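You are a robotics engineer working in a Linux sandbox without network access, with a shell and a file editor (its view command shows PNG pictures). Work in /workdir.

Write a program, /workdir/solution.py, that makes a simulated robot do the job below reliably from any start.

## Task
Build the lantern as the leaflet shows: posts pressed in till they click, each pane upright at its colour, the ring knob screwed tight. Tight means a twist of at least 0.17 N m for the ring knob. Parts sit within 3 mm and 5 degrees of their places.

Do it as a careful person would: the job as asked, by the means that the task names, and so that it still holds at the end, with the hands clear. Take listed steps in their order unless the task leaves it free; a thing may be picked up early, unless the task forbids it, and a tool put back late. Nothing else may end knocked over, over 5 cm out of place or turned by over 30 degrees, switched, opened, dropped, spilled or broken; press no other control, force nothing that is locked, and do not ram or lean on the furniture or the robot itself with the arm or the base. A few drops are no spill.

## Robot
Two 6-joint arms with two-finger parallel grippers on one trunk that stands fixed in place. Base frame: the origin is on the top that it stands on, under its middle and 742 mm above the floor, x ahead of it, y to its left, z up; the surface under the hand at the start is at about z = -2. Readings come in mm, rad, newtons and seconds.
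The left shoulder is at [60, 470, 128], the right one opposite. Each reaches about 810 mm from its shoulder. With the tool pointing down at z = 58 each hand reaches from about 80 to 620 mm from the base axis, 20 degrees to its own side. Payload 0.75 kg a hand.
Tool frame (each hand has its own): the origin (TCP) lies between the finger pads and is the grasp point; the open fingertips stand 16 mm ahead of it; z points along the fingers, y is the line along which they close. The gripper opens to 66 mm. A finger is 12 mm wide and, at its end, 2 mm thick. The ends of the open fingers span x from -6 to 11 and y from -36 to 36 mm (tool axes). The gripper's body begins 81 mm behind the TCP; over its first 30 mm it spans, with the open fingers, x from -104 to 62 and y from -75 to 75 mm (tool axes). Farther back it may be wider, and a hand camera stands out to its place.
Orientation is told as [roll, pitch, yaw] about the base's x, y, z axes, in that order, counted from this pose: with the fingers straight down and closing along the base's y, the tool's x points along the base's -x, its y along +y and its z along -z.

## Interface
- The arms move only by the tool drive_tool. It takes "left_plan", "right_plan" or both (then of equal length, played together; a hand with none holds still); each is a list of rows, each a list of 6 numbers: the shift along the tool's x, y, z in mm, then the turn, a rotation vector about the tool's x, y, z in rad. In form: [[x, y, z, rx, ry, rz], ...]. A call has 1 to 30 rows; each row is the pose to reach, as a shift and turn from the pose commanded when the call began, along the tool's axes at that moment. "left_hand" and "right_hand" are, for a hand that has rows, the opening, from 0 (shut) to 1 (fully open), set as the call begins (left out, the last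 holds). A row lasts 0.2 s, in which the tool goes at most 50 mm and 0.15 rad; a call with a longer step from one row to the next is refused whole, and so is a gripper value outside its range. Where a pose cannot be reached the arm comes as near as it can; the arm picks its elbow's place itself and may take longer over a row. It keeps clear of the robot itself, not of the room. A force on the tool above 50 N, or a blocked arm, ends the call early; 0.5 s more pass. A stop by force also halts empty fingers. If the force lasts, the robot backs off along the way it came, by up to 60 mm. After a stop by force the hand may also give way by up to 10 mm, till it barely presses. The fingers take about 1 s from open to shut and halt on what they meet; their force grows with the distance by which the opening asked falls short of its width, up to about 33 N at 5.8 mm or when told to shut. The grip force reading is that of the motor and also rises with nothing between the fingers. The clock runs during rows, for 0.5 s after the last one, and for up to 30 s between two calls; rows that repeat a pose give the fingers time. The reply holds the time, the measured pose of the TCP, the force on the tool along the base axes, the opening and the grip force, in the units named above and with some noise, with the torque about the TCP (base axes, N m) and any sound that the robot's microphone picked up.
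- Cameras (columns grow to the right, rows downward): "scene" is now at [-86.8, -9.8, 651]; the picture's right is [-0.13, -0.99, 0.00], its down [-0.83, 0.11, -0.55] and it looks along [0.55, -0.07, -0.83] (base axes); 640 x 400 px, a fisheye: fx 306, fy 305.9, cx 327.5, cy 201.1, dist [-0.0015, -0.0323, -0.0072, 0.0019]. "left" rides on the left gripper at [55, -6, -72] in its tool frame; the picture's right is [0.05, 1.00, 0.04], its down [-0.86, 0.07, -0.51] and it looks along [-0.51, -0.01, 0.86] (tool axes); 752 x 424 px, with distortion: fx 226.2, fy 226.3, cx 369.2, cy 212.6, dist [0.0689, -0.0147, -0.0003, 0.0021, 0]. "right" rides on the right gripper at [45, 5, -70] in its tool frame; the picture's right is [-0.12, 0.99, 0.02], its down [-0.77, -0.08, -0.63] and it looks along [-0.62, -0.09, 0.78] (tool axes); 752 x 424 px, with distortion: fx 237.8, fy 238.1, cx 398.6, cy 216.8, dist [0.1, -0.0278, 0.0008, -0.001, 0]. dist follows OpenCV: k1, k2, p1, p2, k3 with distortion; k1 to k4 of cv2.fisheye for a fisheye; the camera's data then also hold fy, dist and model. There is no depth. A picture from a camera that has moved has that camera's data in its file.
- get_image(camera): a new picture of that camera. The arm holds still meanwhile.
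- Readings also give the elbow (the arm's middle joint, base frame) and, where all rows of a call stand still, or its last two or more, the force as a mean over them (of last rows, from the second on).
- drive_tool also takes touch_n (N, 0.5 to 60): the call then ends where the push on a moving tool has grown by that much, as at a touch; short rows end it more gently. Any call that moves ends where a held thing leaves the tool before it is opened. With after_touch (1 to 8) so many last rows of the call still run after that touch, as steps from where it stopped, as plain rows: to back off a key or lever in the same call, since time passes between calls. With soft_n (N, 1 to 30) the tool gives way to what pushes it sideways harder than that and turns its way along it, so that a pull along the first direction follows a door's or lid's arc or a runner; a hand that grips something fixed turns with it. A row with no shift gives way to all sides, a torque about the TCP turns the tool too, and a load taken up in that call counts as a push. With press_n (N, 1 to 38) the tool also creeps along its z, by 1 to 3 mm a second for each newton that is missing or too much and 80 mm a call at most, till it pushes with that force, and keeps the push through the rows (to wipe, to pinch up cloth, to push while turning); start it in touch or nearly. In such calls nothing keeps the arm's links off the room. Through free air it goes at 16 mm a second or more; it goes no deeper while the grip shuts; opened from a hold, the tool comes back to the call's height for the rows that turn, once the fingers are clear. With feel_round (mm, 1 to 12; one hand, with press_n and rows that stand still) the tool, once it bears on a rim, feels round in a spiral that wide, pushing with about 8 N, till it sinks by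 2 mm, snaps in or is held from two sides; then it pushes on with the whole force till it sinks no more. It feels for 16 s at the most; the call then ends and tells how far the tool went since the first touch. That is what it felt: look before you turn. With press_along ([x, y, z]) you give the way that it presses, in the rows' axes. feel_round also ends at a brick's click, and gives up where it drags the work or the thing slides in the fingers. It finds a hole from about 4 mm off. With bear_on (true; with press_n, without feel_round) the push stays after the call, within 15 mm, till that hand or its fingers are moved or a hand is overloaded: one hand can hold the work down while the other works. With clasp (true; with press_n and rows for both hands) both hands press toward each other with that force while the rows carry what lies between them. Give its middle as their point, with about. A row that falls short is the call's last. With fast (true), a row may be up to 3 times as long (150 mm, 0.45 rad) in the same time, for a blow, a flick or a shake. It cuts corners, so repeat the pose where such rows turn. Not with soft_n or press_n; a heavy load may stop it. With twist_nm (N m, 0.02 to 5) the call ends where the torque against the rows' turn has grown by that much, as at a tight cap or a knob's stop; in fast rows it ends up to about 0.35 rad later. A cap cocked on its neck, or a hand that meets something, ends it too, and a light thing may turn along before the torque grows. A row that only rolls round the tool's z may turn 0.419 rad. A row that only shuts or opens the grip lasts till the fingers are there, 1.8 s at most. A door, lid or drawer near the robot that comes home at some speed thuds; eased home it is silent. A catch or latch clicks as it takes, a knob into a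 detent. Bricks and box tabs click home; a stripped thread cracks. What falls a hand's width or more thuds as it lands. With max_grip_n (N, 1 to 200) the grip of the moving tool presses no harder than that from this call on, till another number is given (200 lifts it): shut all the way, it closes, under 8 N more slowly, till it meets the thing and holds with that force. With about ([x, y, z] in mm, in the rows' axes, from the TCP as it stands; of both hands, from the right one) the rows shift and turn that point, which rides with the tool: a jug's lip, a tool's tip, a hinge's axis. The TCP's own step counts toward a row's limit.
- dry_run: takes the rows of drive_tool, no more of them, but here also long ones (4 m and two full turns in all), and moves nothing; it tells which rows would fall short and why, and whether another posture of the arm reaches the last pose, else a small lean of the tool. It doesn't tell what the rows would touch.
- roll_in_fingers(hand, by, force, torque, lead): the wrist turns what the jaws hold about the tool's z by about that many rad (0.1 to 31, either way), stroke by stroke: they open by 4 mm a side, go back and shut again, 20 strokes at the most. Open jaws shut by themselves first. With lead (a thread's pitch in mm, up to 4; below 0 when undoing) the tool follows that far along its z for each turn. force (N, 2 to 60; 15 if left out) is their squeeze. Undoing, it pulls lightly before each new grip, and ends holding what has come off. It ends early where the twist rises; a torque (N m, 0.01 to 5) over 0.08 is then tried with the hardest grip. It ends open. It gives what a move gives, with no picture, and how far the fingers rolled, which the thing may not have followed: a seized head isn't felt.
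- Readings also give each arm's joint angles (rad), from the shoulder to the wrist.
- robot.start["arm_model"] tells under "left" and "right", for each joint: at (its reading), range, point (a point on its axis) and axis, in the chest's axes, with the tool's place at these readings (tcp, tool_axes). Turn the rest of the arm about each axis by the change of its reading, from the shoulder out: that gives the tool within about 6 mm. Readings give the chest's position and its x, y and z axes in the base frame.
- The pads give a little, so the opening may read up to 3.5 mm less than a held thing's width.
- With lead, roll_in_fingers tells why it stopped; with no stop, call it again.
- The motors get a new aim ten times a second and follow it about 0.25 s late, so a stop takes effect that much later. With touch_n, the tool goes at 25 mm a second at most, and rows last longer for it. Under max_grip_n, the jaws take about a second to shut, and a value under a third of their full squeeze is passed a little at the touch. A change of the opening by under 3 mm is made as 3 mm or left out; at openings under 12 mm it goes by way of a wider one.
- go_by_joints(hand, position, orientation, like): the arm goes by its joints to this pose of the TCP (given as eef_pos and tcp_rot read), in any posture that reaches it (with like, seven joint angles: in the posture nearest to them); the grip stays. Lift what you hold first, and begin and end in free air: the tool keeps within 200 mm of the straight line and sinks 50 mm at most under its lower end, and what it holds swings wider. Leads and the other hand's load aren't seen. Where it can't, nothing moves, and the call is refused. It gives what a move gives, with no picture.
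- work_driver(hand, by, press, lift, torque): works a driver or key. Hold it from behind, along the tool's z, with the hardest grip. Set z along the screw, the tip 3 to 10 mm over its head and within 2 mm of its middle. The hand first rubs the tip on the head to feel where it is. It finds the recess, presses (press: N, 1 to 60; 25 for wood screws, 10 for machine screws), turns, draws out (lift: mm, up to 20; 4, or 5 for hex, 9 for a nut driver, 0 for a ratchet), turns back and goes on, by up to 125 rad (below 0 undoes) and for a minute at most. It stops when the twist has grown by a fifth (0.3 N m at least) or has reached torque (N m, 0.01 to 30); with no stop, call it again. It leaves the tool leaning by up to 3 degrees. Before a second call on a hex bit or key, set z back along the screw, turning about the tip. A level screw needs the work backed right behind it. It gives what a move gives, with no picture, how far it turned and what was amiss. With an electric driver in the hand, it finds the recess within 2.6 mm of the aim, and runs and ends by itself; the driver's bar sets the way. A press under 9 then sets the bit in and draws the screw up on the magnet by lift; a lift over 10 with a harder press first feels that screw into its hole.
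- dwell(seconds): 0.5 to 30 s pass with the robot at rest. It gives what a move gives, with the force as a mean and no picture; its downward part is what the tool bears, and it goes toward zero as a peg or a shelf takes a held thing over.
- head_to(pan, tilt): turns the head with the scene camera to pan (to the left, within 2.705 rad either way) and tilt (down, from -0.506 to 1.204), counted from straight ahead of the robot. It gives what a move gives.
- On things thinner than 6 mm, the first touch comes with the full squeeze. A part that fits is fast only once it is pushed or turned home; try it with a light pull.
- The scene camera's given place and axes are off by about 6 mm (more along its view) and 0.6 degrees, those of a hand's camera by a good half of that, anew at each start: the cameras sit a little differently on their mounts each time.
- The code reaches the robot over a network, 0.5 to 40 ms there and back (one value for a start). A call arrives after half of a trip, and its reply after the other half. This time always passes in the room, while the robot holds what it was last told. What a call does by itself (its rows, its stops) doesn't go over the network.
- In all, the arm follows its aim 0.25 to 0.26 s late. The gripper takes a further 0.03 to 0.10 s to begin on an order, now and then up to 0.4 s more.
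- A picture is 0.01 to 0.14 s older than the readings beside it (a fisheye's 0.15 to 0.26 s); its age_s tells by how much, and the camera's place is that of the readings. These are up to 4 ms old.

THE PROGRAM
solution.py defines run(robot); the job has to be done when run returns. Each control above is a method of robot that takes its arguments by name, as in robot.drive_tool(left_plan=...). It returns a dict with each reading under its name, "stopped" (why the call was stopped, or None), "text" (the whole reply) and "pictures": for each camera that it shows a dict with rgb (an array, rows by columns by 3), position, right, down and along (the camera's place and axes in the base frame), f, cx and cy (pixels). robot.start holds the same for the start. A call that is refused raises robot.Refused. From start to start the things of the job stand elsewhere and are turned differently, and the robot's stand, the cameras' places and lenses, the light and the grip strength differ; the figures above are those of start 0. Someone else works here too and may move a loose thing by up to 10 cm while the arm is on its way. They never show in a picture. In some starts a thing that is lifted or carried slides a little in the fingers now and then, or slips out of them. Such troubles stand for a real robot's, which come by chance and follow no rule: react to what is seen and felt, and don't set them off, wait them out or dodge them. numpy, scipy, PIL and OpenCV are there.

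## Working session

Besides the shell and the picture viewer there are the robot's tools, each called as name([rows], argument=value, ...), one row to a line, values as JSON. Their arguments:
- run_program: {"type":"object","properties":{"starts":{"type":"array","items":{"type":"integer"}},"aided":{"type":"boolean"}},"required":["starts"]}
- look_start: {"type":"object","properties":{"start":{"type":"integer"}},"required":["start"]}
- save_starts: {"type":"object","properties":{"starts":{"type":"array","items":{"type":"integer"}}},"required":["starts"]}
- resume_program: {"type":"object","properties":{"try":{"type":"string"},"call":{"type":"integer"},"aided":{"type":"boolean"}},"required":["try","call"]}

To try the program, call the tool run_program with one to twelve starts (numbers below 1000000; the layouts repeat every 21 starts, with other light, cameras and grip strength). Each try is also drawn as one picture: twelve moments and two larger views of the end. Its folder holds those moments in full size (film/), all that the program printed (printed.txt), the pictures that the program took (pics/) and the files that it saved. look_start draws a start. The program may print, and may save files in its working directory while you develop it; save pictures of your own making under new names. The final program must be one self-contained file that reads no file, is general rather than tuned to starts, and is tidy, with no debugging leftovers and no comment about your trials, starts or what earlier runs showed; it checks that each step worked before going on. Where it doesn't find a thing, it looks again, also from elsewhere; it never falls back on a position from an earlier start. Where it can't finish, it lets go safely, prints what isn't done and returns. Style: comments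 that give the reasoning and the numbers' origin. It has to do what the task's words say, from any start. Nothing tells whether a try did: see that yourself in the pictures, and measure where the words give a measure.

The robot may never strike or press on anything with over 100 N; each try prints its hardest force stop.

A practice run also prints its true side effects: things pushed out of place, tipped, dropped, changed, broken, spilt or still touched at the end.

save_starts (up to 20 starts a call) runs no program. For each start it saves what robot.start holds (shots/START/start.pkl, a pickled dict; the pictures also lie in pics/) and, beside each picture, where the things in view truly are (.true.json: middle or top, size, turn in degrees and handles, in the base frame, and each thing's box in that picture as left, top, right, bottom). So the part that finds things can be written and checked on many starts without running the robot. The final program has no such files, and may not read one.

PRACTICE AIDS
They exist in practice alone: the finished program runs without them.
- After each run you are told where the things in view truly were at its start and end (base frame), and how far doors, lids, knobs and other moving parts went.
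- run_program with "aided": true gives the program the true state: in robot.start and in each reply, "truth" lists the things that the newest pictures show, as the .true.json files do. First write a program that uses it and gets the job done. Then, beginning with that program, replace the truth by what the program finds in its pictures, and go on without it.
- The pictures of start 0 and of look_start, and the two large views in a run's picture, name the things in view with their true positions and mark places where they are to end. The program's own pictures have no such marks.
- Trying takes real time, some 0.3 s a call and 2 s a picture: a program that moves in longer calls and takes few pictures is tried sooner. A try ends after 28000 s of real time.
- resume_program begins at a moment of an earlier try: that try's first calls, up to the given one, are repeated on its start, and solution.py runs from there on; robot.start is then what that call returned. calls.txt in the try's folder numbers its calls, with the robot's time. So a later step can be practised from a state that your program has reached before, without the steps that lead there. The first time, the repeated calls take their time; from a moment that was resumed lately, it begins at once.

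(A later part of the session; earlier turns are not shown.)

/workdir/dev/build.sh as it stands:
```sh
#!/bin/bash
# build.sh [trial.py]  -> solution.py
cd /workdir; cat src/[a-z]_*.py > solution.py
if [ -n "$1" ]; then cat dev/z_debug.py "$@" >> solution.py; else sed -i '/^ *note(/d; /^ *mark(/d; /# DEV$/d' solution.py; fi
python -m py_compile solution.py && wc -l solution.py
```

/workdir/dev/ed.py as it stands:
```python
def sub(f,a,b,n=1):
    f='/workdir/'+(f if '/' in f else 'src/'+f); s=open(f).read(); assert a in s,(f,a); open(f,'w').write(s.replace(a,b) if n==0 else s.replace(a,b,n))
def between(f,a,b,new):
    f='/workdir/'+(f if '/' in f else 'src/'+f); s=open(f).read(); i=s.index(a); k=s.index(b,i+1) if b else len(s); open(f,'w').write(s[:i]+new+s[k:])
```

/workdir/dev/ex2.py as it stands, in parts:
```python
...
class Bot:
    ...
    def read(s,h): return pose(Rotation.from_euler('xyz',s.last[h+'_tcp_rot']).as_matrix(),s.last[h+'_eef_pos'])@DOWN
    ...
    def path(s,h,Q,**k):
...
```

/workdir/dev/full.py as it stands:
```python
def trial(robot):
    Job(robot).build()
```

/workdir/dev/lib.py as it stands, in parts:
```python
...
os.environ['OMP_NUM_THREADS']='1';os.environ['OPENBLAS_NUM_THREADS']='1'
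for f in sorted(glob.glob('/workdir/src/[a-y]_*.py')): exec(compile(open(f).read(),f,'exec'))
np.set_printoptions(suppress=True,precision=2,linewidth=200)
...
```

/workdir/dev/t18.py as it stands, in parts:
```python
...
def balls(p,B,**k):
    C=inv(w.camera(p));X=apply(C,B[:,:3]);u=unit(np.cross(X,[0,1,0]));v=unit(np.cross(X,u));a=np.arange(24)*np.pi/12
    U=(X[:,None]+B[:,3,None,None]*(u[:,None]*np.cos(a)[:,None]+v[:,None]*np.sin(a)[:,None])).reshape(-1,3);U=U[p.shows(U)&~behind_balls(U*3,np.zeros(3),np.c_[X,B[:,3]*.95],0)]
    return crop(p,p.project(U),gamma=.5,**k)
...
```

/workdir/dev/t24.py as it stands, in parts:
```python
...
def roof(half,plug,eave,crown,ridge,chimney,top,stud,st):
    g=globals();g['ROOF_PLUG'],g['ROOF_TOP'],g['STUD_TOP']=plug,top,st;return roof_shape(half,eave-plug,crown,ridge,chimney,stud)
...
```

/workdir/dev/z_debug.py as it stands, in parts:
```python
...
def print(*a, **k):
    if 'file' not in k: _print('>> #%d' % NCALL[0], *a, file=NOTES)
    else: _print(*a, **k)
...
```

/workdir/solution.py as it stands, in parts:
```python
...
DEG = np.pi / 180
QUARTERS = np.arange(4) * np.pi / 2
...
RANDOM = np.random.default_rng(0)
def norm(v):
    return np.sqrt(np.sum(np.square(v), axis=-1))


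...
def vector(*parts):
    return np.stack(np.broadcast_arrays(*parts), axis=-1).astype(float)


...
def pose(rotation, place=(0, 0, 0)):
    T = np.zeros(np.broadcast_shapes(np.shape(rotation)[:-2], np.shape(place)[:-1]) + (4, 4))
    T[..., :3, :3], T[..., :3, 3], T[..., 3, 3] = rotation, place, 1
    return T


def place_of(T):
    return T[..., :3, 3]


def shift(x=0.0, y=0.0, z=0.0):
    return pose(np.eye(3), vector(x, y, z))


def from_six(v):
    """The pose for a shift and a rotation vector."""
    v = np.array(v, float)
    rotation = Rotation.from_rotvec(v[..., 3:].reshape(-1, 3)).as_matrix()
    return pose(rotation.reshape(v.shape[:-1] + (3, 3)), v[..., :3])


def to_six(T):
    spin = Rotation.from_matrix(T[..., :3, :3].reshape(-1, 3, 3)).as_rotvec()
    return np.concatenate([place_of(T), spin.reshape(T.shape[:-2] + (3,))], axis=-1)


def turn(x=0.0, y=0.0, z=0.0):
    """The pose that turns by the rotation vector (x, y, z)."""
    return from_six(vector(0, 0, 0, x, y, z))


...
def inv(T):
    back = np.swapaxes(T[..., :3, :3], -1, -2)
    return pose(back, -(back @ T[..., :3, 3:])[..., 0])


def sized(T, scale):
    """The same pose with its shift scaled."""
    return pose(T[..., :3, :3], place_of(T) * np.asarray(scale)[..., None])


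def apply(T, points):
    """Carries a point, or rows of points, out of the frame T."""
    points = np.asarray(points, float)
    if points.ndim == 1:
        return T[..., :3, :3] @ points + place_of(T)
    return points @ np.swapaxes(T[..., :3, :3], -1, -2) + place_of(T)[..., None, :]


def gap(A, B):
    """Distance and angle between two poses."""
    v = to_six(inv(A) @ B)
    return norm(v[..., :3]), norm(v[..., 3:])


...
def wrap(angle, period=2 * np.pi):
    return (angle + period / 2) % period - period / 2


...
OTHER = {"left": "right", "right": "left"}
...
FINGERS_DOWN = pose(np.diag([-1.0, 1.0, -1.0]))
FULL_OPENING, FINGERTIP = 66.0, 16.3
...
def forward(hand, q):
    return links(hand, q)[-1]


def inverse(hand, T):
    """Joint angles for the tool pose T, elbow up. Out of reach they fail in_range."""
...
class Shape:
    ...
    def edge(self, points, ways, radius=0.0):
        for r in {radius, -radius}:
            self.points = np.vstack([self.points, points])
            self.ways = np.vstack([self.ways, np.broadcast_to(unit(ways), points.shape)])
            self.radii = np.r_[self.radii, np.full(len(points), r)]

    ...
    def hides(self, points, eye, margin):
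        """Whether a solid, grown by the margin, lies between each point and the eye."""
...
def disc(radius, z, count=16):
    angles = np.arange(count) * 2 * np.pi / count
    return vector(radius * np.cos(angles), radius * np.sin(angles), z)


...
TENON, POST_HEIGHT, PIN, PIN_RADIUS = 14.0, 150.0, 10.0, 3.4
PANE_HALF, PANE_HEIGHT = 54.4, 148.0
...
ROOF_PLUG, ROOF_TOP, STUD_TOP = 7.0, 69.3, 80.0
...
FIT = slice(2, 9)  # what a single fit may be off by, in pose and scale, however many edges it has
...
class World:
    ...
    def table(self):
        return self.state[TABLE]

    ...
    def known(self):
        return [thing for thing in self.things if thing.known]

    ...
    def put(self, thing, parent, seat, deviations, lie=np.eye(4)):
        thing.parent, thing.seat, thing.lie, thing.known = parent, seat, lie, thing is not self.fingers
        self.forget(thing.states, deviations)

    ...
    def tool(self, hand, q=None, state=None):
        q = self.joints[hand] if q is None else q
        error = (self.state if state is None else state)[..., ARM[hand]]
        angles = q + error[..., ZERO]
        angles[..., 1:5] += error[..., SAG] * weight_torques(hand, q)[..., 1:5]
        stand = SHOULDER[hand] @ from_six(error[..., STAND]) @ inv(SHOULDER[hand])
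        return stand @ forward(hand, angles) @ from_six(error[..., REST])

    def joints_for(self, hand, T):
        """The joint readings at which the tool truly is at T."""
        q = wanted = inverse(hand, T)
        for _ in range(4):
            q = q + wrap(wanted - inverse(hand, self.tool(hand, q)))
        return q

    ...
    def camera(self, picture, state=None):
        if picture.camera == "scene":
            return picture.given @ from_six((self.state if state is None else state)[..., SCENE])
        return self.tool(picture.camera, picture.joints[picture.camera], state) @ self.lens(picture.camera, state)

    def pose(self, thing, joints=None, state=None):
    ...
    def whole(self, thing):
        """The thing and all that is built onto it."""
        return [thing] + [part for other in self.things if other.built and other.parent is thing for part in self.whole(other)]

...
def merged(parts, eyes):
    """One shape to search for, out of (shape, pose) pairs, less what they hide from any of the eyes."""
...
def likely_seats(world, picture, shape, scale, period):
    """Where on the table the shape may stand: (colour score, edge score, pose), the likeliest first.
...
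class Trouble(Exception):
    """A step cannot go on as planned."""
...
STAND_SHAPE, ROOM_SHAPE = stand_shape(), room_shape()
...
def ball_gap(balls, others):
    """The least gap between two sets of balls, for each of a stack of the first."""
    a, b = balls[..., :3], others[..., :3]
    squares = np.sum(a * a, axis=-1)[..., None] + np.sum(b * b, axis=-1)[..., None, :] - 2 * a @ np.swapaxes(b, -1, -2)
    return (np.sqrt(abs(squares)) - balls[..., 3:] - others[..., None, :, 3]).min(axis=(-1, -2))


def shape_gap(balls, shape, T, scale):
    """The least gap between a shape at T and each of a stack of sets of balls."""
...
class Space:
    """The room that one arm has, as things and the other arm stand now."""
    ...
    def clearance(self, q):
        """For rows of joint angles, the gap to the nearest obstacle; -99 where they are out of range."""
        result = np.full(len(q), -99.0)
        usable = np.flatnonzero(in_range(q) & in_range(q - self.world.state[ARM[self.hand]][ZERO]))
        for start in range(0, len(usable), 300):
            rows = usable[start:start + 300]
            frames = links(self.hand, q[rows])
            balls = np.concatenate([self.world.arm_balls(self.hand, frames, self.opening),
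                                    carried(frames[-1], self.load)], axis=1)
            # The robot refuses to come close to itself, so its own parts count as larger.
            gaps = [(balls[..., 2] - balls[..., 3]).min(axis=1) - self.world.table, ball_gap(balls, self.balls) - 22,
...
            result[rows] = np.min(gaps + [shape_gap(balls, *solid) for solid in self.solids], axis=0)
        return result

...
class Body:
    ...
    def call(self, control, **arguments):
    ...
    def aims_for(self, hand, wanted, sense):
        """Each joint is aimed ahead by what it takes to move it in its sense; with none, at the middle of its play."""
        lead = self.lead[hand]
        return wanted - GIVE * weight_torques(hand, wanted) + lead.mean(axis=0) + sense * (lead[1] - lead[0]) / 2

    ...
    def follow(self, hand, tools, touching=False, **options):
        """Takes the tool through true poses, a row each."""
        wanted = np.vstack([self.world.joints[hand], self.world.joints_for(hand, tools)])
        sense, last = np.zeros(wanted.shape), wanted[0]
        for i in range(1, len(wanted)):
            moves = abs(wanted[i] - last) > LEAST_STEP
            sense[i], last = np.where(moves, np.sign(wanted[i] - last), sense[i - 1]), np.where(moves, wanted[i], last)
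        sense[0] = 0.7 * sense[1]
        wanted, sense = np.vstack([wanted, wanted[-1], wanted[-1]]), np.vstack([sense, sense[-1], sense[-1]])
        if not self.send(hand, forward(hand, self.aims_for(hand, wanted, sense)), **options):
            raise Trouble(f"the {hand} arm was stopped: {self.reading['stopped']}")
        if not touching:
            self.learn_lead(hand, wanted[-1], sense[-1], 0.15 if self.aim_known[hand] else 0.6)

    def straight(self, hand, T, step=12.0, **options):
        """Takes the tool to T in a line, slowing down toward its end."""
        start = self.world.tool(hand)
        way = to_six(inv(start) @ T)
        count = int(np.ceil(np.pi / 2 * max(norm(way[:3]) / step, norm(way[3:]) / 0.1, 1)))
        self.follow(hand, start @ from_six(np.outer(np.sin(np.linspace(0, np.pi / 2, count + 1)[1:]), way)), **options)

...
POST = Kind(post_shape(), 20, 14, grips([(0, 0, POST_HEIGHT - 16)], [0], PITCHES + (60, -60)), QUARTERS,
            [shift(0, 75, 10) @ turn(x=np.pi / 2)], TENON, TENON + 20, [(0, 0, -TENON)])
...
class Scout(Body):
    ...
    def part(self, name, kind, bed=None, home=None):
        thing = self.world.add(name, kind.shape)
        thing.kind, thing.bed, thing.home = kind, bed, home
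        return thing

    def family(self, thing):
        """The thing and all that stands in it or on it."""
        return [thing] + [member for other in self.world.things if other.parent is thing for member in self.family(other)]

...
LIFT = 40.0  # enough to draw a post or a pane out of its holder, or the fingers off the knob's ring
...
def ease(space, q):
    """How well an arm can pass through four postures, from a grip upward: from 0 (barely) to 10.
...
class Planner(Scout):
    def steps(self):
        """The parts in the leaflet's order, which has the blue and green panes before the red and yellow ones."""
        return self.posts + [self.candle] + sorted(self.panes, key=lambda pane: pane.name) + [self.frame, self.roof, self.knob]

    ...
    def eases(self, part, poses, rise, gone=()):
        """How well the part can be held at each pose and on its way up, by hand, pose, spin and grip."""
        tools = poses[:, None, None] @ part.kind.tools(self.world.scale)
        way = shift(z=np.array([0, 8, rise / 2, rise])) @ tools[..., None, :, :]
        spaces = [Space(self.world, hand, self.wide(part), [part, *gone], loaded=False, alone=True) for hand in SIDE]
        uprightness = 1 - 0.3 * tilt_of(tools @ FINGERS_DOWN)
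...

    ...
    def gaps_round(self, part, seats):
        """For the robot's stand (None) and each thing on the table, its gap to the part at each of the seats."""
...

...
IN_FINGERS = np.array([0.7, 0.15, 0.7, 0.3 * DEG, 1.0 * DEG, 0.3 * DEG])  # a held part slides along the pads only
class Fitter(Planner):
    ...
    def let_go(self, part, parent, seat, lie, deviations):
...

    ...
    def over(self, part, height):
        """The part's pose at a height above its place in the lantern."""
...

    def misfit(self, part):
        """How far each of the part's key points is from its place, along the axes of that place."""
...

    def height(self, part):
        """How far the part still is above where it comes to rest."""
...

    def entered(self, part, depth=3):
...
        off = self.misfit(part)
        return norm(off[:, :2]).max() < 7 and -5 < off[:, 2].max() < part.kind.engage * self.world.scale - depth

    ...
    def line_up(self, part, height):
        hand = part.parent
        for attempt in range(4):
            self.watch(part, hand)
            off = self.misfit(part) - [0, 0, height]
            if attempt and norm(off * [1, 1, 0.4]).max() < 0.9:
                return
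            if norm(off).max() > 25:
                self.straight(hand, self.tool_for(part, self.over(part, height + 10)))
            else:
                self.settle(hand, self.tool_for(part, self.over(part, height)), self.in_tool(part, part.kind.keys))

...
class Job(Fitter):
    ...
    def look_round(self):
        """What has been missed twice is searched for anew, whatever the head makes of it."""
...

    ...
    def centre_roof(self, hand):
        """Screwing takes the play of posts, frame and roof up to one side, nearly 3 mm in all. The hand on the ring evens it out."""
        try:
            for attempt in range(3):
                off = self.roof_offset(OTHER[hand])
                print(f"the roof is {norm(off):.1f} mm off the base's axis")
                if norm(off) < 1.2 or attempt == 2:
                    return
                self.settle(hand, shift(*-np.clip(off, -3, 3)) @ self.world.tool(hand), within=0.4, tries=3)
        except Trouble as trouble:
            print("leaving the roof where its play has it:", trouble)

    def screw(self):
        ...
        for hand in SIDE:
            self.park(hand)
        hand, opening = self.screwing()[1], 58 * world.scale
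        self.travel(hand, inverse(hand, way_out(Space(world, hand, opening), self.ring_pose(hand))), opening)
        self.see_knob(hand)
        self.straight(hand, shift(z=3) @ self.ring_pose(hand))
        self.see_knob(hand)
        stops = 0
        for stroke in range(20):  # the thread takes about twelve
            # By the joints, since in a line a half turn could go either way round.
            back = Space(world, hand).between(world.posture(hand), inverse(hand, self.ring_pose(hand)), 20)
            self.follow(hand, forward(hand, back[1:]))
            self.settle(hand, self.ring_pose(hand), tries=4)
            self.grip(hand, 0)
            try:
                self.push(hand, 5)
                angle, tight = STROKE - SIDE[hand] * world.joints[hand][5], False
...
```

```bash
cd /workdir/dev; ./build.sh; cd ..; awk 'length>130' solution.py | wc -l; awk 'length>120' solution.py | wc -l; awk '{ if (length>m) m=length } END {print m}' solution.py; python -m pyflakes solution.py 2>&1 | head; grep -n -i "traceback\|note(\|mark(\|DEV\|trial\|start [0-9]\|earlier run\|debug\|\.last\b\|open(" solution.py; which black ruff yapf autopep8; cat src/a_geom.py | head -60
```

```text
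2376 solution.py
15
61
138
python3.13: No module named pyflakes
541:# The state's layout, and for each part the standard deviation before anything is seen.
569:    """Standard deviations of a pose, from mm and degrees."""
614:    def forget(self, states, deviations):
616:        self.loosen(states, deviations)
618:    def loosen(self, states, deviations):
619:        self.spread[states, states] += np.diag(np.square(deviations))
621:    def put(self, thing, parent, seat, deviations, lie=np.eye(4)):
623:        self.forget(thing.states, deviations)
832:    sway, root = np.sqrt(np.maximum(power, 1e-9)), root @ modes  # pixels for a standard deviation of each mode
1913:    def let_go(self, part, parent, seat, lie, deviations):
1917:        self.world.put(part, parent, seat, deviations, lie)
import contextlib
import itertools

import cv2
import numpy as np
from scipy.sparse.csgraph import dijkstra
from scipy.spatial import ConvexHull
from scipy.spatial.transform import Rotation

# ----------------------------------------------------------------------------
# Poses: 4 x 4 matrices or stacks of them; lengths in mm, angles in rad
# ----------------------------------------------------------------------------

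DEG = np.pi / 180
QUARTERS = np.arange(4) * np.pi / 2
UP = np.array([0.0, 0.0, 1.0])
RANDOM = np.random.default_rng(0)


def norm(v):
    return np.sqrt(np.sum(np.square(v), axis=-1))


def unit(v):
    return np.asarray(v, float) / np.maximum(norm(v), 1e-9)[..., None]


def vector(*parts):
    return np.stack(np.broadcast_arrays(*parts), axis=-1).astype(float)


def combinations(*ranges):
    """Every combination of the values given, as one flat array for each range."""
    return [grid.ravel() for grid in np.meshgrid(*ranges, indexing="ij")]


def pose(rotation, place=(0, 0, 0)):
    T = np.zeros(np.broadcast_shapes(np.shape(rotation)[:-2], np.shape(place)[:-1]) + (4, 4))
    T[..., :3, :3], T[..., :3, 3], T[..., 3, 3] = rotation, place, 1
    return T


def place_of(T):
    return T[..., :3, 3]


def shift(x=0.0, y=0.0, z=0.0):
    return pose(np.eye(3), vector(x, y, z))


def from_six(v):
    """The pose for a shift and a rotation vector."""
    v = np.array(v, float)
    rotation = Rotation.from_rotvec(v[..., 3:].reshape(-1, 3)).as_matrix()
    return pose(rotation.reshape(v.shape[:-1] + (3, 3)), v[..., :3])


def to_six(T):
    spin = Rotation.from_matrix(T[..., :3, :3].reshape(-1, 3, 3)).as_rotvec()
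    return np.concatenate([place_of(T), spin.reshape(T.shape[:-2] + (3,))], axis=-1)which: no black in (/usr/local/sbin:/usr/local/bin:/usr/sbin:/usr/bin:/sbin:/bin)
which: no ruff in (/usr/local/sbin:/usr/local/bin:/usr/sbin:/usr/bin:/sbin:/bin)
which: no yapf in (/usr/local/sbin:/usr/local/bin:/usr/sbin:/usr/bin:/sbin:/bin)
which: no autopep8 in (/usr/local/sbin:/usr/local/bin:/usr/sbin:/usr/bin:/sbin:/bin)
```

```bash
cd /workdir; cat > dev/lint.py <<'E'
import ast,re,collections,builtins,symtable
src=open('/workdir/solution.py').read();t=ast.parse(src)
loads=collections.Counter()
for n in ast.walk(t):
    if isinstance(n,ast.Name) and isinstance(n.ctx,ast.Load): loads[n.id]+=1
    if isinstance(n,ast.Attribute) and isinstance(n.ctx,ast.Load): loads[n.attr]+=1
for n in ast.walk(t):
    if isinstance(n,(ast.FunctionDef,ast.ClassDef)) and not loads[n.name] and not n.name.startswith('__'): print('unused def',n.name)
    if isinstance(n,ast.Attribute) and isinstance(n.ctx,ast.Store) and not loads[n.attr]: print('unused attr',n.attr,n.lineno)
    if isinstance(n,ast.Name) and isinstance(n.ctx,ast.Store) and not loads[n.id] and n.id!='_': print('unused name',n.id,n.lineno)
    if isinstance(n,ast.FunctionDef):
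        L={m.id for m in ast.walk(n) if isinstance(m,ast.Name) and isinstance(m.ctx,ast.Load)}
        S={m.id for m in ast.walk(n) if isinstance(m,ast.Name) and isinstance(m.ctx,ast.Store)}|{a.arg for a in n.args.args}
        for s in S-L-{'_','self'}: print('unused local',n.name,s)
st=symtable.symtable(src,'s','exec');G={s.get_name() for s in st.get_symbols() if s.is_assigned() or s.is_imported()}
def walk(s):
    for y in s.get_symbols():
        if y.is_global() and y.get_name() not in G and not hasattr(builtins,y.get_name()): print('undefined',s.get_name(),y.get_name())
    for c in s.get_children(): walk(c)
walk(st)
E
python dev/lint.py; for f in src/*.py; do awk -v f=$(basename $f .py) 'length>120 && !/^ *note\(/ && !/# DEV$/ {print substr(f,1,1) ":" FNR ":" $0}' $f; done
```

```text
unused def run
unused local make_room attempt
unused local screw stroke
unused local leave attempt
unused name stroke 2319
c:237:    shape.solid(oblong(half + 25, depth / 2 + 12, 0) + [0, depth / 2, 0], oblong(half + 25, 8, height + 18) + [0, depth + 8, 0])
c:238:    shape.spot("wood", on_board([78, 78, 123, 123, -103, -103, -155, -52, 50], [0.09, 0.21, 0.09, 0.21, 0.13, 0.2, 0.41, 0.46, 0.46]))
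c:245:    """The railing and the wall that adjoin the table, from where the line of the leaflet's foot meets the table's right edge."""
d:77:        return steps[best[1]] + np.clip(0.25 * (before - after) / np.minimum(before - 2 * here + after, -1e-6), -1, 1), clearness[best]
e:156:        return [thing] + [part for other in self.things if other.built and other.parent is thing for part in self.whole(other)]
e:199:        T = inv(self.camera(picture, states)) @ self.pose(thing, picture.joints, states) @ from_six(states[:, FIT][:, :6])
e:204:        """The edge points of the whole thing that show at the pose T in the camera's frame, and their normals in the picture."""
f:56:    """The leaflet's frame, slid to the right as far as the table's colour goes. The leaflet stands square to the table."""
f:106:        means = [sample(cv2.GaussianBlur(maps[material], (0, 0), blur), picture.project(apply(T, points * scale))).mean(axis=1)
f:133:        near = (norm(seats[:, :2] - seat[:2]) < 1.8 * step) & (abs(wrap(seats[:, 2] - seat[2], period)) < 3 * step / extent)
f:136:            tries = np.vstack([seat, seat + RANDOM.normal(size=(60, 3)) * share * step * np.array([0.6, 0.6, 1 / extent])])
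g:46:        things = [t for t in world.known() if t not in ignore and t.parent not in ((hand, OTHER[hand]) if alone else (hand,))]
g:68:                    shape_gap(balls[:, 6:], STAND_SHAPE, np.eye(4), 1.0) - 22, ball_gap(balls[:, 16:], balls[:, :11]) + 14]
g:94:        mixed += RANDOM.normal((0, -0.3, 0, 0, 0, 0), (0.25, 0.3, 0.4, 0.3, 0.35, 0.4), (500, 6)) * RANDOM.uniform(0.2, 1.5, (500, 1))
g:145:            hidden = other.shape.hides(apply(inv(T), points) / size, apply(inv(T), eyes) / size, -0.2 if other is thing else 1)
g:155:    sight = aimed(RANDOM.uniform(-np.pi, np.pi, count), RANDOM.uniform(0, 95 * DEG, count), RANDOM.normal(0, 0.8, count))
h:12:    return pose(Rotation.from_euler("xyz", reading[hand + "_tcp_rot"]).as_matrix(), reading[hand + "_eef_pos"]) @ FINGERS_DOWN
h:67:            reply = self.call("drive_tool", **{hand + "_plan": to_six(inv(self.aim[hand]) @ rows).round(6).tolist()}, **options)
h:137:            # A joint that is aimed to rise gives way at the least touch, so it is left alone if it adds little sideways.
h:139:            wanted[:3] = np.where((effects[:, 2] > norm(effects[:, :2])) & (norm(effects[:, :2]) < 0.5), now[:3], wanted[:3])
h:146:        """Nudges the tool to T till the points that it carries are within so much sideways. Returns how far they are."""
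i:22:    def __init__(self, shape, width, spare, grips, spins, lies, engage=0.0, rise=25.0, keys=((0, 0, 0),), fits=(0,), rest=0.0):
i:38:POST_BY_PIN = Kind(POST.shape, 2 * PIN_RADIUS, 16, grips([(0, 0, POST_HEIGHT + 3)], [0], PITCHES, [FINGERTIP]), QUARTERS,
i:42:PANE_GRIPS = vector([0, -18, 18, -18, 18], 0, PANE_HEIGHT - np.array([14, 14, 14, 5, 5]))  # deep ones first: a pane may slide
i:44:            [shift(0, 74, 2) @ turn(x=np.pi / 2)], POST_HEIGHT, POST_HEIGHT + PIN + 12, [(PANE_HALF, 0, 0), (-PANE_HALF, 0, 0)])
i:50:            np.vstack([grips([(0, 0, 7)], [0], [0], [11]), grips([(0, 0, 7)], [90], (54, 60, -54, -60, 80, -80, 106, -106), [8])]),
i:51:            [0, np.pi], [shift(0, 24, 17) @ turn(x=106 * DEG), np.eye(4)], STUD_TOP - ROOF_TOP, STUD_TOP - ROOF_TOP + 14,
j:21:        for holder, parts, slots in ((self.post_holder, self.posts, POST_SLOTS), (self.pane_holder, self.panes, PANE_SLOTS)):
j:33:        return [thing] + [member for other in self.world.things if other.parent is thing for member in self.family(other)]
j:53:            self.follow(hand, forward(hand, np.vstack([space.between(start, lifted, 30), space.between(lifted, drawn_in, 30)])))
j:74:        """Searches a picture for a thing on the table, if told to only away from where it was. Returns whether it is there."""
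j:79:        eyes = apply(to_thing, place_of(world.camera(picture)) + disc(150, 0, 4)) if thing is self.base and members else []
j:84:            for colour, edge, seat in likely_seats(world, picture, merged([(thing.shape, lie)] + members, eyes), world.scale, period)[:2]:
j:146:        guesses = [guess for size in (0.94, 0.98, 1.02, 1.06) for guess in likely_seats(world, picture, world.leaflet.shape, size, None)]
j:174:        landmarks = [self.base, self.frame, self.candle, self.post_holder, self.pane_holder, self.roof]  # the most distinct first
j:181:                tools = pose(np.eye(3), focus) @ sight @ shift(z=-RANDOM.uniform(260, 380, 600)) @ turn(y=0.3) @ shift(-50, 0, 70)
k:25:    """What a step of this ease costs a plan: nothing from 5 up, much if a nudge to the base would spoil it, most if it cannot be done."""
k:55:        return self.posts + [self.candle] + sorted(self.panes, key=lambda pane: pane.name) + [self.frame, self.roof, self.knob]
k:88:            options.append((ease(Space(world, hand, FULL_OPENING, [self.knob], loaded=False, alone=True), q).min(), hand))
k:95:        free = [seat for seat in POST_SEATS if all(gap(seat, post.home)[0] > 1 for post in self.posts if post.parent is self.base)]
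k:103:        balls = carried(shift(z=world.table) @ seats @ sized(part.kind.lies[0], world.scale), shape_balls(part.shape, world.scale))
k:119:        """The ease of the step that follows so many others, if the base stood at the seat and some parts were out of the way."""
k:140:        x, y, yaw = combinations(np.arange(-260, 261, 20), np.arange(-260, 261, 20), np.array([0, -12, 12, -24, 24]) * DEG)
k:149:            in_way = [thing for thing, gaps in self.gaps_round(self.base, path).items() if costs[i] and np.any(gaps < 4 + 10 * shares)]
k:156:                there = self.eases(self.base, shift(z=world.table) @ path[3::4], LIFT, in_way + built).min(axis=1, keepdims=True)
k:170:        gaps = list(self.gaps_round(part, seats).values()) + [shape_gap(balls, BASE.shape, seat, world.scale) for seat in path]
k:177:        """A free seat on the table to which the part can be taken, and from there into the lantern at the end of its path.
l:56:        """Makes sure of the thing from close by. A loose one may have been moved, so the hand stays higher than its top."""
l:110:        start, end = inverse(hand, self.aim[hand]), self.aims_for(hand, q, np.clip(GIVE * torques / PLAY, -1, 1)) + GIVE * torques
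l:154:        """Whether the part is so deep in, past the chamfers. Beside its place, it could be so deep only 12 mm off or more."""
l:181:        """Has the other hand's camera watch where the held part is to go in, from where it adds most to its earlier views.
l:239:            self.straight(hand, shift(z=engage + 6 - self.misfit(part)[:, 2].min()) @ self.world.tool(hand), touching=True)
l:253:        """Pushes a post ever harder till it clicks or slides in the fingers. The last push reads just under the arm's limit of 50 N."""
l:260:            world.put(part, hand, np.eye(4), 3 * IN_FINGERS, sized(inv(world.tool(hand)) @ self.over(part, 0), 1 / world.scale))
l:265:        return max(norm(off[:, :2].mean(axis=0)), self.height(part)) < 2.5 and gap(self.world.pose(part), self.over(part, 0))[1] < 4 * DEG
l:283:        self.let_go(part, part.bed, part.home @ shift(z=part.kind.rest + height / 3), np.eye(4), doubt(0.5, 1 + height / 2, 0.7, 1))
m:55:                    self.let_go(part, part.bed, part.home @ shift(z=self.misfit(part)[0, 2]), np.eye(4), doubt(1, 3, 1.5, 2))
m:136:        if moved + 100 * turned > (30 if held else 12) and self.candle.parent is not self.base and not self.entered(part):
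m:181:        """Turns on by small steps, bearing down ever harder lest the lantern spin. Returns whether the knob got tight."""
m:217:        """Screwing takes the play of posts, frame and roof up to one side, nearly 3 mm in all. The hand on the ring evens it out."""
m:296:        undone = [f"fitting the {part.name}" for part in self.steps() if part not in fitted] + ["screwing the knob tight"] * (not tight)
```

```bash
cd /workdir/dev; cp -r ../src /tmp/src_before; cat > e_tmp.py <<'E'
from ed import *
import glob
F={f.split('/')[-1][0]:f.split('/')[-1] for f in glob.glob('/workdir/src/*.py')}
def s(k,a,b): sub(F[k],a,b)
s('a','import contextlib','''"""Builds the lantern kit: posts, candle, panes, top frame, roof and ring knob, in the leaflet's order.

The arms are soft, and their readings are millimetres and degrees off, while the parts fit to about a
millimetre. So everything is measured by the cameras: the edges of a model of each part are fitted to
the pictures, and one Kalman filter holds the parts' poses together with the errors of arms and cameras.
One hand carries a part while the other hand's camera watches it go in. Each step is checked by sight,
by the fingers' opening, by the click or by the twist, and is done anew from how things stand if it failed.
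"""

import contextlib''')
s('c','"""The railing and the wall that adjoin the table, from where the line of the leaflet\'s foot meets the table\'s right edge."""','"""The railing and wall by the table, from where the line of the leaflet\'s foot meets the table\'s right edge."""')
s('d',"        return steps[best[1]] + np.clip(0.25 * (before - after) / np.minimum(before - 2 * here + after, -1e-6), -1, 1), clearness[best]","        peak = np.clip(0.25 * (before - after) / np.minimum(before - 2 * here + after, -1e-6), -1, 1)\n        return steps[best[1]] + peak, clearness[best]")
s('e',"        return [thing] + [part for other in self.things if other.built and other.parent is thing for part in self.whole(other)]","        children = [other for other in self.things if other.built and other.parent is thing]\n        return [thing] + [part for child in children for part in self.whole(child)]")
s('e',"        T = inv(self.camera(picture, states)) @ self.pose(thing, picture.joints, states) @ from_six(states[:, FIT][:, :6])","        T = inv(self.camera(picture, states)) @ self.pose(thing, picture.joints, states)\n        T = T @ from_six(states[:, FIT][:, :6])")
s('e',"The edge points of the whole thing that show at the pose T in the camera's frame, and their normals in the picture.","The whole thing's edge points that show at the pose T in the camera's frame, and their normals there.")
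s('f',"The leaflet's frame, slid to the right as far as the table's colour goes. The leaflet stands square to the table.","The frame of the leaflet, which stands square to the table, slid right as far as the table's colour goes.")
s('f',"        near = (norm(seats[:, :2] - seat[:2]) < 1.8 * step) & (abs(wrap(seats[:, 2] - seat[2], period)) < 3 * step / extent)","        near = norm(seats[:, :2] - seat[:2]) < 1.8 * step\n        near &= abs(wrap(seats[:, 2] - seat[2], period)) < 3 * step / extent")
s('f',"            tries = np.vstack([seat, seat + RANDOM.normal(size=(60, 3)) * share * step * np.array([0.6, 0.6, 1 / extent])])","            jitter = RANDOM.normal(size=(60, 3)) * share * step * np.array([0.6, 0.6, 1 / extent])\n            tries = np.vstack([seat, seat + jitter])")
s('g',"        things = [t for t in world.known() if t not in ignore and t.parent not in ((hand, OTHER[hand]) if alone else (hand,))]","        hands = (hand, OTHER[hand]) if alone else (hand,)\n        things = [t for t in world.known() if t not in ignore and t.parent not in hands]")
s('g','''            gaps = [(balls[..., 2] - balls[..., 3]).min(axis=1) - self.world.table, ball_gap(balls, self.balls) - 22,
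                    shape_gap(balls[:, 6:], STAND_SHAPE, np.eye(4), 1.0) - 22, ball_gap(balls[:, 16:], balls[:, :11]) + 14]''','''            # Only between a hand (from ball 16 on) and its own arm do the balls overstate the bulk.
            gaps = [(balls[..., 2] - balls[..., 3]).min(axis=1) - self.world.table,
                    ball_gap(balls, self.balls) - 22,
                    shape_gap(balls[:, 6:], STAND_SHAPE, np.eye(4), 1.0) - 22,
                    ball_gap(balls[:, 16:], balls[:, :11]) + 14]''')
s('g',"        mixed += RANDOM.normal((0, -0.3, 0, 0, 0, 0), (0.25, 0.3, 0.4, 0.3, 0.35, 0.4), (500, 6)) * RANDOM.uniform(0.2, 1.5, (500, 1))","        scatter = RANDOM.normal((0, -0.3, 0, 0, 0, 0), (0.25, 0.3, 0.4, 0.3, 0.35, 0.4), (500, 6))\n        mixed += scatter * RANDOM.uniform(0.2, 1.5, (500, 1))")
s('h','''    return pose(Rotation.from_euler("xyz", reading[hand + "_tcp_rot"]).as_matrix(), reading[hand + "_eef_pos"]) @ FINGERS_DOWN''','''    rotation = Rotation.from_euler("xyz", reading[hand + "_tcp_rot"]).as_matrix()
    return pose(rotation, reading[hand + "_eef_pos"]) @ FINGERS_DOWN''')
s('h','''            reply = self.call("drive_tool", **{hand + "_plan": to_six(inv(self.aim[hand]) @ rows).round(6).tolist()}, **options)''','''            plan = to_six(inv(self.aim[hand]) @ rows).round(6).tolist()
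            reply = self.call("drive_tool", **{hand + "_plan": plan}, **options)''')
s('h',"# A joint that is aimed to rise gives way at the least touch, so it is left alone if it adds little sideways.","# A joint aimed to rise gives way at the least touch, so it is left alone if it adds little sideways.")
s('h',"            wanted[:3] = np.where((effects[:, 2] > norm(effects[:, :2])) & (norm(effects[:, :2]) < 0.5), now[:3], wanted[:3])","            sideways = norm(effects[:, :2])\n            wanted[:3] = np.where((effects[:, 2] > sideways) & (sideways < 0.5), now[:3], wanted[:3])")
s('h',"Nudges the tool to T till the points that it carries are within so much sideways. Returns how far they are.","Nudges the tool to T till the points that it carries are within so much sideways. Returns their miss.")
s('h',"""raise Trouble(f"the {hand} arm was stopped: {self.reading['stopped']}")""","""raise Trouble(f"the {hand} arm was stopped: {self.reading['stopped'] or 'out of reach'}")""")
s('i',"PANE_GRIPS = vector([0, -18, 18, -18, 18], 0, PANE_HEIGHT - np.array([14, 14, 14, 5, 5]))  # deep ones first: a pane may slide","# A pane may slide in the fingers, so the deep grips come first.\nPANE_GRIPS = vector([0, -18, 18, -18, 18], 0, PANE_HEIGHT - np.array([14, 14, 14, 5, 5]))")
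s('i',"[FINGERTIP]), QUARTERS,\n                   POST.lies,","[FINGERTIP]),\n                   QUARTERS, POST.lies,")
s('i',"[0, np.pi],\n            [shift(0, 74, 2) @ turn(x=np.pi / 2)], POST_HEIGHT,","[0, np.pi], [shift(0, 74, 2) @ turn(x=np.pi / 2)],\n            POST_HEIGHT,")
s('i',"np.eye(4)], STUD_TOP - ROOF_TOP, STUD_TOP - ROOF_TOP + 14,\n            fits","np.eye(4)],\n            STUD_TOP - ROOF_TOP, STUD_TOP - ROOF_TOP + 14, fits")
s('j',"        return [thing] + [member for other in self.world.things if other.parent is thing for member in self.family(other)]","        children = [other for other in self.world.things if other.parent is thing]\n        return [thing] + [member for child in children for member in self.family(child)]")
s('j',"            self.follow(hand, forward(hand, np.vstack([space.between(start, lifted, 30), space.between(lifted, drawn_in, 30)])))","            way = np.vstack([space.between(start, lifted, 30), space.between(lifted, drawn_in, 30)])\n            self.follow(hand, forward(hand, way))")
s('j',"Searches a picture for a thing on the table, if told to only away from where it was. Returns whether it is there.","Whether a search of the picture finds the thing on the table; if told to, only away from where it was.")
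s('j',"        eyes = apply(to_thing, place_of(world.camera(picture)) + disc(150, 0, 4)) if thing is self.base and members else []","        eyes = []\n        if thing is self.base and members:\n            eyes = apply(to_thing, place_of(world.camera(picture)) + disc(150, 0, 4))")
s('j',"            for colour, edge, seat in likely_seats(world, picture, merged([(thing.shape, lie)] + members, eyes), world.scale, period)[:2]:","            shape = merged([(thing.shape, lie)] + members, eyes)\n            for colour, edge, seat in likely_seats(world, picture, shape, world.scale, period)[:2]:")
s('j',"        landmarks = [self.base, self.frame, self.candle, self.post_holder, self.pane_holder, self.roof]  # the most distinct first","        # The most distinct things come first, as each one found helps with the next.\n        landmarks = [self.base, self.frame, self.candle, self.post_holder, self.pane_holder, self.roof]")
s('j',"                tools = pose(np.eye(3), focus) @ sight @ shift(z=-RANDOM.uniform(260, 380, 600)) @ turn(y=0.3) @ shift(-50, 0, 70)","                eyes = pose(np.eye(3), focus) @ sight @ shift(z=-RANDOM.uniform(260, 380, 600))\n                tools = eyes @ turn(y=0.3) @ shift(-50, 0, 70)")
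s('k','"""What a step of this ease costs a plan: nothing from 5 up, much if a nudge to the base would spoil it, most if it cannot be done."""','"""What a step of this ease costs a plan.\n\n    Nothing from 5 up, much if a nudge to the base would spoil it, most if it cannot be done.\n    """')
s('k',"        return self.posts + [self.candle] + sorted(self.panes, key=lambda pane: pane.name) + [self.frame, self.roof, self.knob]","        panes = sorted(self.panes, key=lambda pane: pane.name)\n        return self.posts + [self.candle] + panes + [self.frame, self.roof, self.knob]")
s('k',"            options.append((ease(Space(world, hand, FULL_OPENING, [self.knob], loaded=False, alone=True), q).min(), hand))","            space = Space(world, hand, FULL_OPENING, [self.knob], loaded=False, alone=True)\n            options.append((ease(space, q).min(), hand))")
s('k',"The ease of the step that follows so many others, if the base stood at the seat and some parts were out of the way.","The ease of the step after so many others, with the base at the seat and some parts out of the way.")
s('k',"                there = self.eases(self.base, shift(z=world.table) @ path[3::4], LIFT, in_way + built).min(axis=1, keepdims=True)","                on_way = self.eases(self.base, shift(z=world.table) @ path[3::4], LIFT, in_way + built)\n                there = on_way.min(axis=1, keepdims=True)")
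s('k',"        gaps = list(self.gaps_round(part, seats).values()) + [shape_gap","        gaps = list(self.gaps_round(part, seats).values())\n        gaps += [shape_gap")
s('k',"A free seat on the table to which the part can be taken, and from there into the lantern at the end of its path.","A free seat to which the part can be taken, and from there into the lantern at the end of its path.")
s('l',"A loose one may have been moved, so the hand stays higher than its top.","A loose one may have been moved, so the hand stays above it.")
s('l',"        start, end = inverse(hand, self.aim[hand]), self.aims_for(","        start = inverse(hand, self.aim[hand])\n        end = self.aims_for(")
s('l',"Whether the part is so deep in, past the chamfers. Beside its place, it could be so deep only 12 mm off or more.","Whether the part is so deep in, past the chamfers. Beside its place, it would be 12 mm off or more.")
s('l',"Has the other hand's camera watch where the held part is to go in, from where it adds most to its earlier views.","Has the other hand's camera watch the held part go in, from where it adds most to its views so far.")
s('l',"            self.straight(hand, shift(z=engage + 6 - self.misfit(part)[:, 2].min()) @ self.world.tool(hand), touching=True)","            clear = engage + 6 - self.misfit(part)[:, 2].min()\n            self.straight(hand, shift(z=clear) @ self.world.tool(hand), touching=True)")
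s('l','''"""Pushes a post ever harder till it clicks or slides in the fingers. The last push reads just under the arm's limit of 50 N."""''','''"""Pushes a post ever harder till it clicks or slides in the fingers.

        Friction takes up some of each push, so that the last one reads just under the arm's limit of 50 N.
        """''')
s('l',"            world.put(part, hand, np.eye(4), 3 * IN_FINGERS, sized(inv(world.tool(hand)) @ self.over(part, 0), 1 / world.scale))","            in_hand = inv(world.tool(hand)) @ self.over(part, 0)\n            world.put(part, hand, np.eye(4), 3 * IN_FINGERS, sized(in_hand, 1 / world.scale))")
s('l',"        off = self.misfit(part)\n        return max(norm(off[:, :2].mean(axis=0)), self.height(part)) < 2.5 and gap(self.world.pose(part), self.over(part, 0))[1] < 4 * DEG",'        """Whether the part is safely within the 3 mm and 5 degrees that are asked."""\n        off, angle = self.misfit(part), gap(self.world.pose(part), self.over(part, 0))[1]\n        return max(norm(off[:, :2].mean(axis=0)), self.height(part)) < 2.5 and angle < 4 * DEG')
s('l',"        self.let_go(part, part.bed, part.home @ shift(z=part.kind.rest + height / 3), np.eye(4),","        seat = part.home @ shift(z=part.kind.rest + height / 3)\n        self.let_go(part, part.bed, seat, np.eye(4),")
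s('m',"                    self.let_go(part, part.bed, part.home @ shift(z=self.misfit(part)[0, 2]), np.eye(4),","                    seat = part.home @ shift(z=self.misfit(part)[0, 2])\n                    self.let_go(part, part.bed, seat, np.eye(4),")
s('m',"        if moved + 100 * turned > (30 if held else 12) and self.candle","        shifted = moved + 100 * turned > (30 if held else 12)\n        if shifted and self.candle")
s('m',"Turns on by small steps, bearing down ever harder lest the lantern spin. Returns whether the knob got tight.","Turns on by small steps, bearing down harder lest the lantern spin. Returns whether the knob got tight.")
s('m','"""Screwing takes the play of posts, frame and roof up to one side, nearly 3 mm in all. The hand on the ring evens it out."""','"""Has the hand on the ring even out the play of posts, frame and roof.\n\n        Screwing takes that play up to one side, nearly 3 mm in all.\n        """')
s('m',''' if part not in fitted] + ["screwing the knob tight"] * (not tight)''',''' if part not in fitted]
        if not tight:
            undone.append("screwing the knob tight")''')
s('m',"for attempt in range(4):\n            self.look_round()","for _ in range(4):\n            self.look_round()")
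s('m',"for stroke in range(20):  # the thread takes about twelve","for _ in range(20):  # the thread takes about twelve strokes")
s('m',"for attempt in range(3):\n            try:\n                return self.recover","for _ in range(3):\n            try:\n                return self.recover")
# the rest: break at the outermost comma or "for"
import re
for f in F.values():
    p='/workdir/src/'+f;out=[]
    for l in open(p).read().split('\n'):
        if len(l)>120 and not re.match(r' *note\(',l) and not l.endswith('# DEV'):
            st=[];c=[]
            for i,ch in enumerate(l):
                if ch in '([{': st.append(i)
                elif ch in ')]}' and st: st.pop()
                elif ch==' ' and st and i<=120 and st[-1]+len(l)-i<=120:
                    if l[i-1]==',' and not re.search(r'for [\w, ]*$',l[:i]): c.append((-len(st),i,st[-1]))
                    if l[i:].startswith((' for ',' if ')): c.append((-len(st),i,st[-1]))
            if c:
                _,i,b=max(c);l=l[:i]+'\n'+' '*b+l[i:]
            print(l)
        out.append(l)
    open(p,'w').write('\n'.join(out))
E
python e_tmp.py; ./build.sh; awk 'length>120' ../solution.py; python lint.py
```

```text
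        free = [seat for seat in POST_SEATS
                if all(gap(seat, post.home)[0] > 1 for post in self.posts if post.parent is self.base)]
        balls = carried(shift(z=world.table) @ seats @ sized(part.kind.lies[0], world.scale),
                        shape_balls(part.shape, world.scale))
        x, y, yaw = combinations(np.arange(-260, 261, 20), np.arange(-260, 261, 20),
                                 np.array([0, -12, 12, -24, 24]) * DEG)
            in_way = [thing for thing, gaps in self.gaps_round(self.base, path).items()
                      if costs[i] and np.any(gaps < 4 + 10 * shares)]
    shape.solid(oblong(half + 25, depth / 2 + 12, 0) + [0, depth / 2, 0],
                oblong(half + 25, 8, height + 18) + [0, depth + 8, 0])
    shape.spot("wood", on_board([78, 78, 123, 123, -103, -103, -155, -52, 50],
                                [0.09, 0.21, 0.09, 0.21, 0.13, 0.2, 0.41, 0.46, 0.46]))
        means = [sample(cv2.GaussianBlur(maps[material], (0, 0), blur),
                        picture.project(apply(T, points * scale))).mean(axis=1)
        for holder, parts, slots in ((self.post_holder, self.posts, POST_SLOTS),
                                     (self.pane_holder, self.panes, PANE_SLOTS)):
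        guesses = [guess for size in (0.94, 0.98, 1.02, 1.06)
                   for guess in likely_seats(world, picture, world.leaflet.shape, size, None)]
    def __init__(self, shape, width, spare, grips, spins, lies, engage=0.0, rise=25.0, keys=((0, 0, 0),), fits=(0,),
                 rest=0.0):
            np.vstack([grips([(0, 0, 7)], [0], [0], [11]),
                       grips([(0, 0, 7)], [90], (54, 60, -54, -60, 80, -80, 106, -106), [8])]),
            hidden = other.shape.hides(apply(inv(T), points) / size, apply(inv(T), eyes) / size, -0.2
                                       if other is thing else 1)
    sight = aimed(RANDOM.uniform(-np.pi, np.pi, count), RANDOM.uniform(0, 95 * DEG, count),
                  RANDOM.normal(0, 0.8, count))
2441 solution.py
unused def run
```

```bash
cd /workdir/dev; cat > e_tmp.py <<'E'
from ed import *
sub('g_plan.py','''            hidden = other.shape.hides(apply(inv(T), points) / size, apply(inv(T), eyes) / size, -0.2
                                       if other is thing else 1)''','''            margin = -0.2 if other is thing else 1
            hidden = other.shape.hides(apply(inv(T), points) / size, apply(inv(T), eyes) / size, margin)''')
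sub('i_kit.py','''lies, engage=0.0, rise=25.0, keys=((0, 0, 0),), fits=(0,),
                 rest=0.0):''','''lies,
                 engage=0.0, rise=25.0, keys=((0, 0, 0),), fits=(0,), rest=0.0):''')
E
python e_tmp.py; ./build.sh; python lint.py; grep -n "peak\b\|jitter\|scatter\|on_way" ../solution.py | cut -c1-110; ./build.sh dev/full.py; cat z_debug.py | head -70; cat runfake.py; timeout 400 python runfake.py 4 2>&1 | grep -v "^  #" | tail -8
```

```text
2441 solution.py
unused def run
545:        peak = np.clip(0.25 * (before - after) / np.minimum(before - 2 * here + after, -1e-6), -1, 1)
546:        return steps[best[1]] + peak, clearness[best]
999:            jitter = RANDOM.normal(size=(60, 3)) * share * step * np.array([0.6, 0.6, 1 / extent])
1000:            tries = np.vstack([seat, seat + jitter])
1105:        scatter = RANDOM.normal((0, -0.3, 0, 0, 0, 0), (0.25, 0.3, 0.4, 0.3, 0.35, 0.4), (500, 6))
1106:        mixed += scatter * RANDOM.uniform(0.2, 1.5, (500, 1))
1804:                on_way = self.eases(self.base, shift(z=world.table) @ path[3::4], LIFT, in_way + built)
1805:                there = on_way.min(axis=1, keepdims=True)
2239:        on_way = self.eases(self.base, shift(z=world.table) @ path[3::4], LIFT, world.whole(self.base))
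2240:        move = self.move(self.base, on_way.min(axis=1, keepdims=True))
2525 solution.py


# ---- DEBUG LAYER ----
import pickle, time, traceback, zlib, base64
np.set_printoptions(suppress=True, precision=2, linewidth=200)
LOG = dict(pics=[], fits=[], calls=[], marks=[])
NCALL = [0]
def note(*a): print('  #%d' % NCALL[0], *a, file=NOTES); NOTES.flush()
NOTES = open('notes.txt', 'w')
_print = print
def print(*a, **k):
    if 'file' not in k: _print('>> #%d' % NCALL[0], *a, file=NOTES)
    else: _print(*a, **k)
def dump(w, full=False):
    ix = lambda p: w.things.index(p) if isinstance(p, Thing) else p
    return dict(state=w.state.copy(), spread=w.spread.copy() if full else w.spread.astype(np.float32), mounts=w.mounts, table_end=w.table_end, joints=dict(w.joints), openings=dict(w.openings),
                things=[dict(name=t.name, parent=ix(t.parent), seat=t.seat, lie=t.lie, known=t.known, built=t.built, seen_close=t.seen_close, home=t.home, origin=t.origin and (ix(t.origin[0]),)+t.origin[1:]) for t in w.things])
_call, _snap, _see = Body.call, Body.snap, World.see
def call(self, control, **k):
    if NCALL[0] > 1400: raise RuntimeError('call budget')
    r = _call(self, control, **k); NCALL[0] += 1
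    LOG['calls'].append((control, k, {a: b for a, b in r.items() if a != 'pictures'}))
    odd = [l for l in r['text'].splitlines() if not l.startswith(('left_', 'right_', 'time', 'chest', 'head', 'left joints', 'right joints', 'stops so far'))]
    if odd and control != 'get_image': note(control, ' / '.join(odd)[:400])
    return r
def snap(self, camera):
    p = _snap(self, camera); p.index = len(LOG['pics'])
    LOG['pics'].append(dict(call=NCALL[0], world=dump(self.world), pic={k: v for k, v in p.__dict__.items() if k not in ('rgb', 'vivid', 'grains')}, truth=LOG['calls'][-1][2].get('truth')))
    return p
def see(self, picture, thing, *a, **k):
    r = _see(self, picture, thing, *a, **k)
    if r is not None: LOG['fits'].append((getattr(picture, 'index', -1), self.things.index(thing), r, *self.last))
    if r == 0: note('miss', thing.name, 'pic', getattr(picture, 'index', -1), picture.camera, 'm%.2f n%d s%.0f' % self.last[:3])
    return r
Body.call, Body.snap, World.see = call, snap, see
def mark(job, name):
    extra = {k: v for k, v in job.__dict__.items() if k in ('aim', 'aim_known', 'lead', 'pan', 'site')}
    LOG['marks'].append(pickle.dumps(dict(name=name, call=NCALL[0], world=dump(job.world, True), extra=extra))); note('MARK', name, 't=%.0f cpu=%.0f' % (job.reading['time'], time.process_time()))
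def restore(w, d):
    w.state, w.spread, w.mounts, w.joints, w.openings = d['state'].copy(), d['spread'].astype(float), d['mounts'], dict(d['joints']), dict(d['openings'])
    for t, e in zip(w.things, d['things']):
        t.__dict__.update(e)
        if isinstance(t.parent, int): t.parent = w.things[t.parent]
        if t.origin and isinstance(t.origin[0], int): t.origin = (w.things[t.origin[0]],)+t.origin[1:]
    w.table_end=d.get('table_end')
def resumed(robot, blob):
    m = pickle.loads(zlib.decompress(base64.b64decode(blob)))
    class R:
        start = dict(robot.dwell(seconds=0.5))
        def __getattr__(s, k): return getattr(robot, k)
    R.start['pictures'] = {c: robot.get_image(camera=c)['pictures'][c] for c in ('left', 'right')}
    job = Job(R()); restore(job.world, m['world']); job.__dict__.update(m['extra']); job.take_in(R.start); NCALL[0] = m['call'] + 3
    return job
def run(robot):
    try: trial(robot)
    except Exception: note(traceback.format_exc()); _print(traceback.format_exc()[-300:])
    finally: pickle.dump(LOG, open('log.pkl', 'wb')); NOTES.close()
# runs the job against the kinematic stand-in
import sys,traceback
from t22 import *
import lib
lib.traceback=traceback
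lib.note=lambda *a: (a[0] in ('site',) or os.environ.get('V')) and print(*a)
for n in map(int,sys.argv[1:]):
    J=staged(n,Job);J.survey=J.name_panes=lambda:None
    World.see=lambda *a,**k:1.0;World.last=[1.]
    Job.press_home=lambda *a:True
    Job.tighten=lambda *a:True
    k=[0]
    def roll(h,a,**o):
        k[0]+=1;Job.roll(J,h,a,**o);J.knob.seat=J.knob.home;return k[0]<3
    J.roll=roll
    J.robot.width=lambda h:min([t for t in J.world.known() if t.kind],key=lambda t:t.shape.distance(place_of(inv(J.world.pose(t))@J.world.tool(h)@shift(z=10))/J.world.scale)).kind.width*J.world.scale-1
    t=time.time();J.build();print('==',n,J.robot.n,'calls %.0f s'%(time.time()-t),flush=True)
site 1.1807401700618652 [247. -42.  -2.] [187. -82.   0.] []
sliding the base within reach
site 0.0 [186.99 -81.96  -2.  ] None []
looking from elsewhere: no free way for the right arm
moving the candle to a handier place
the roof is 0.0 mm off the base's axis
The lantern is built.
== 4 548 calls 75 s
```

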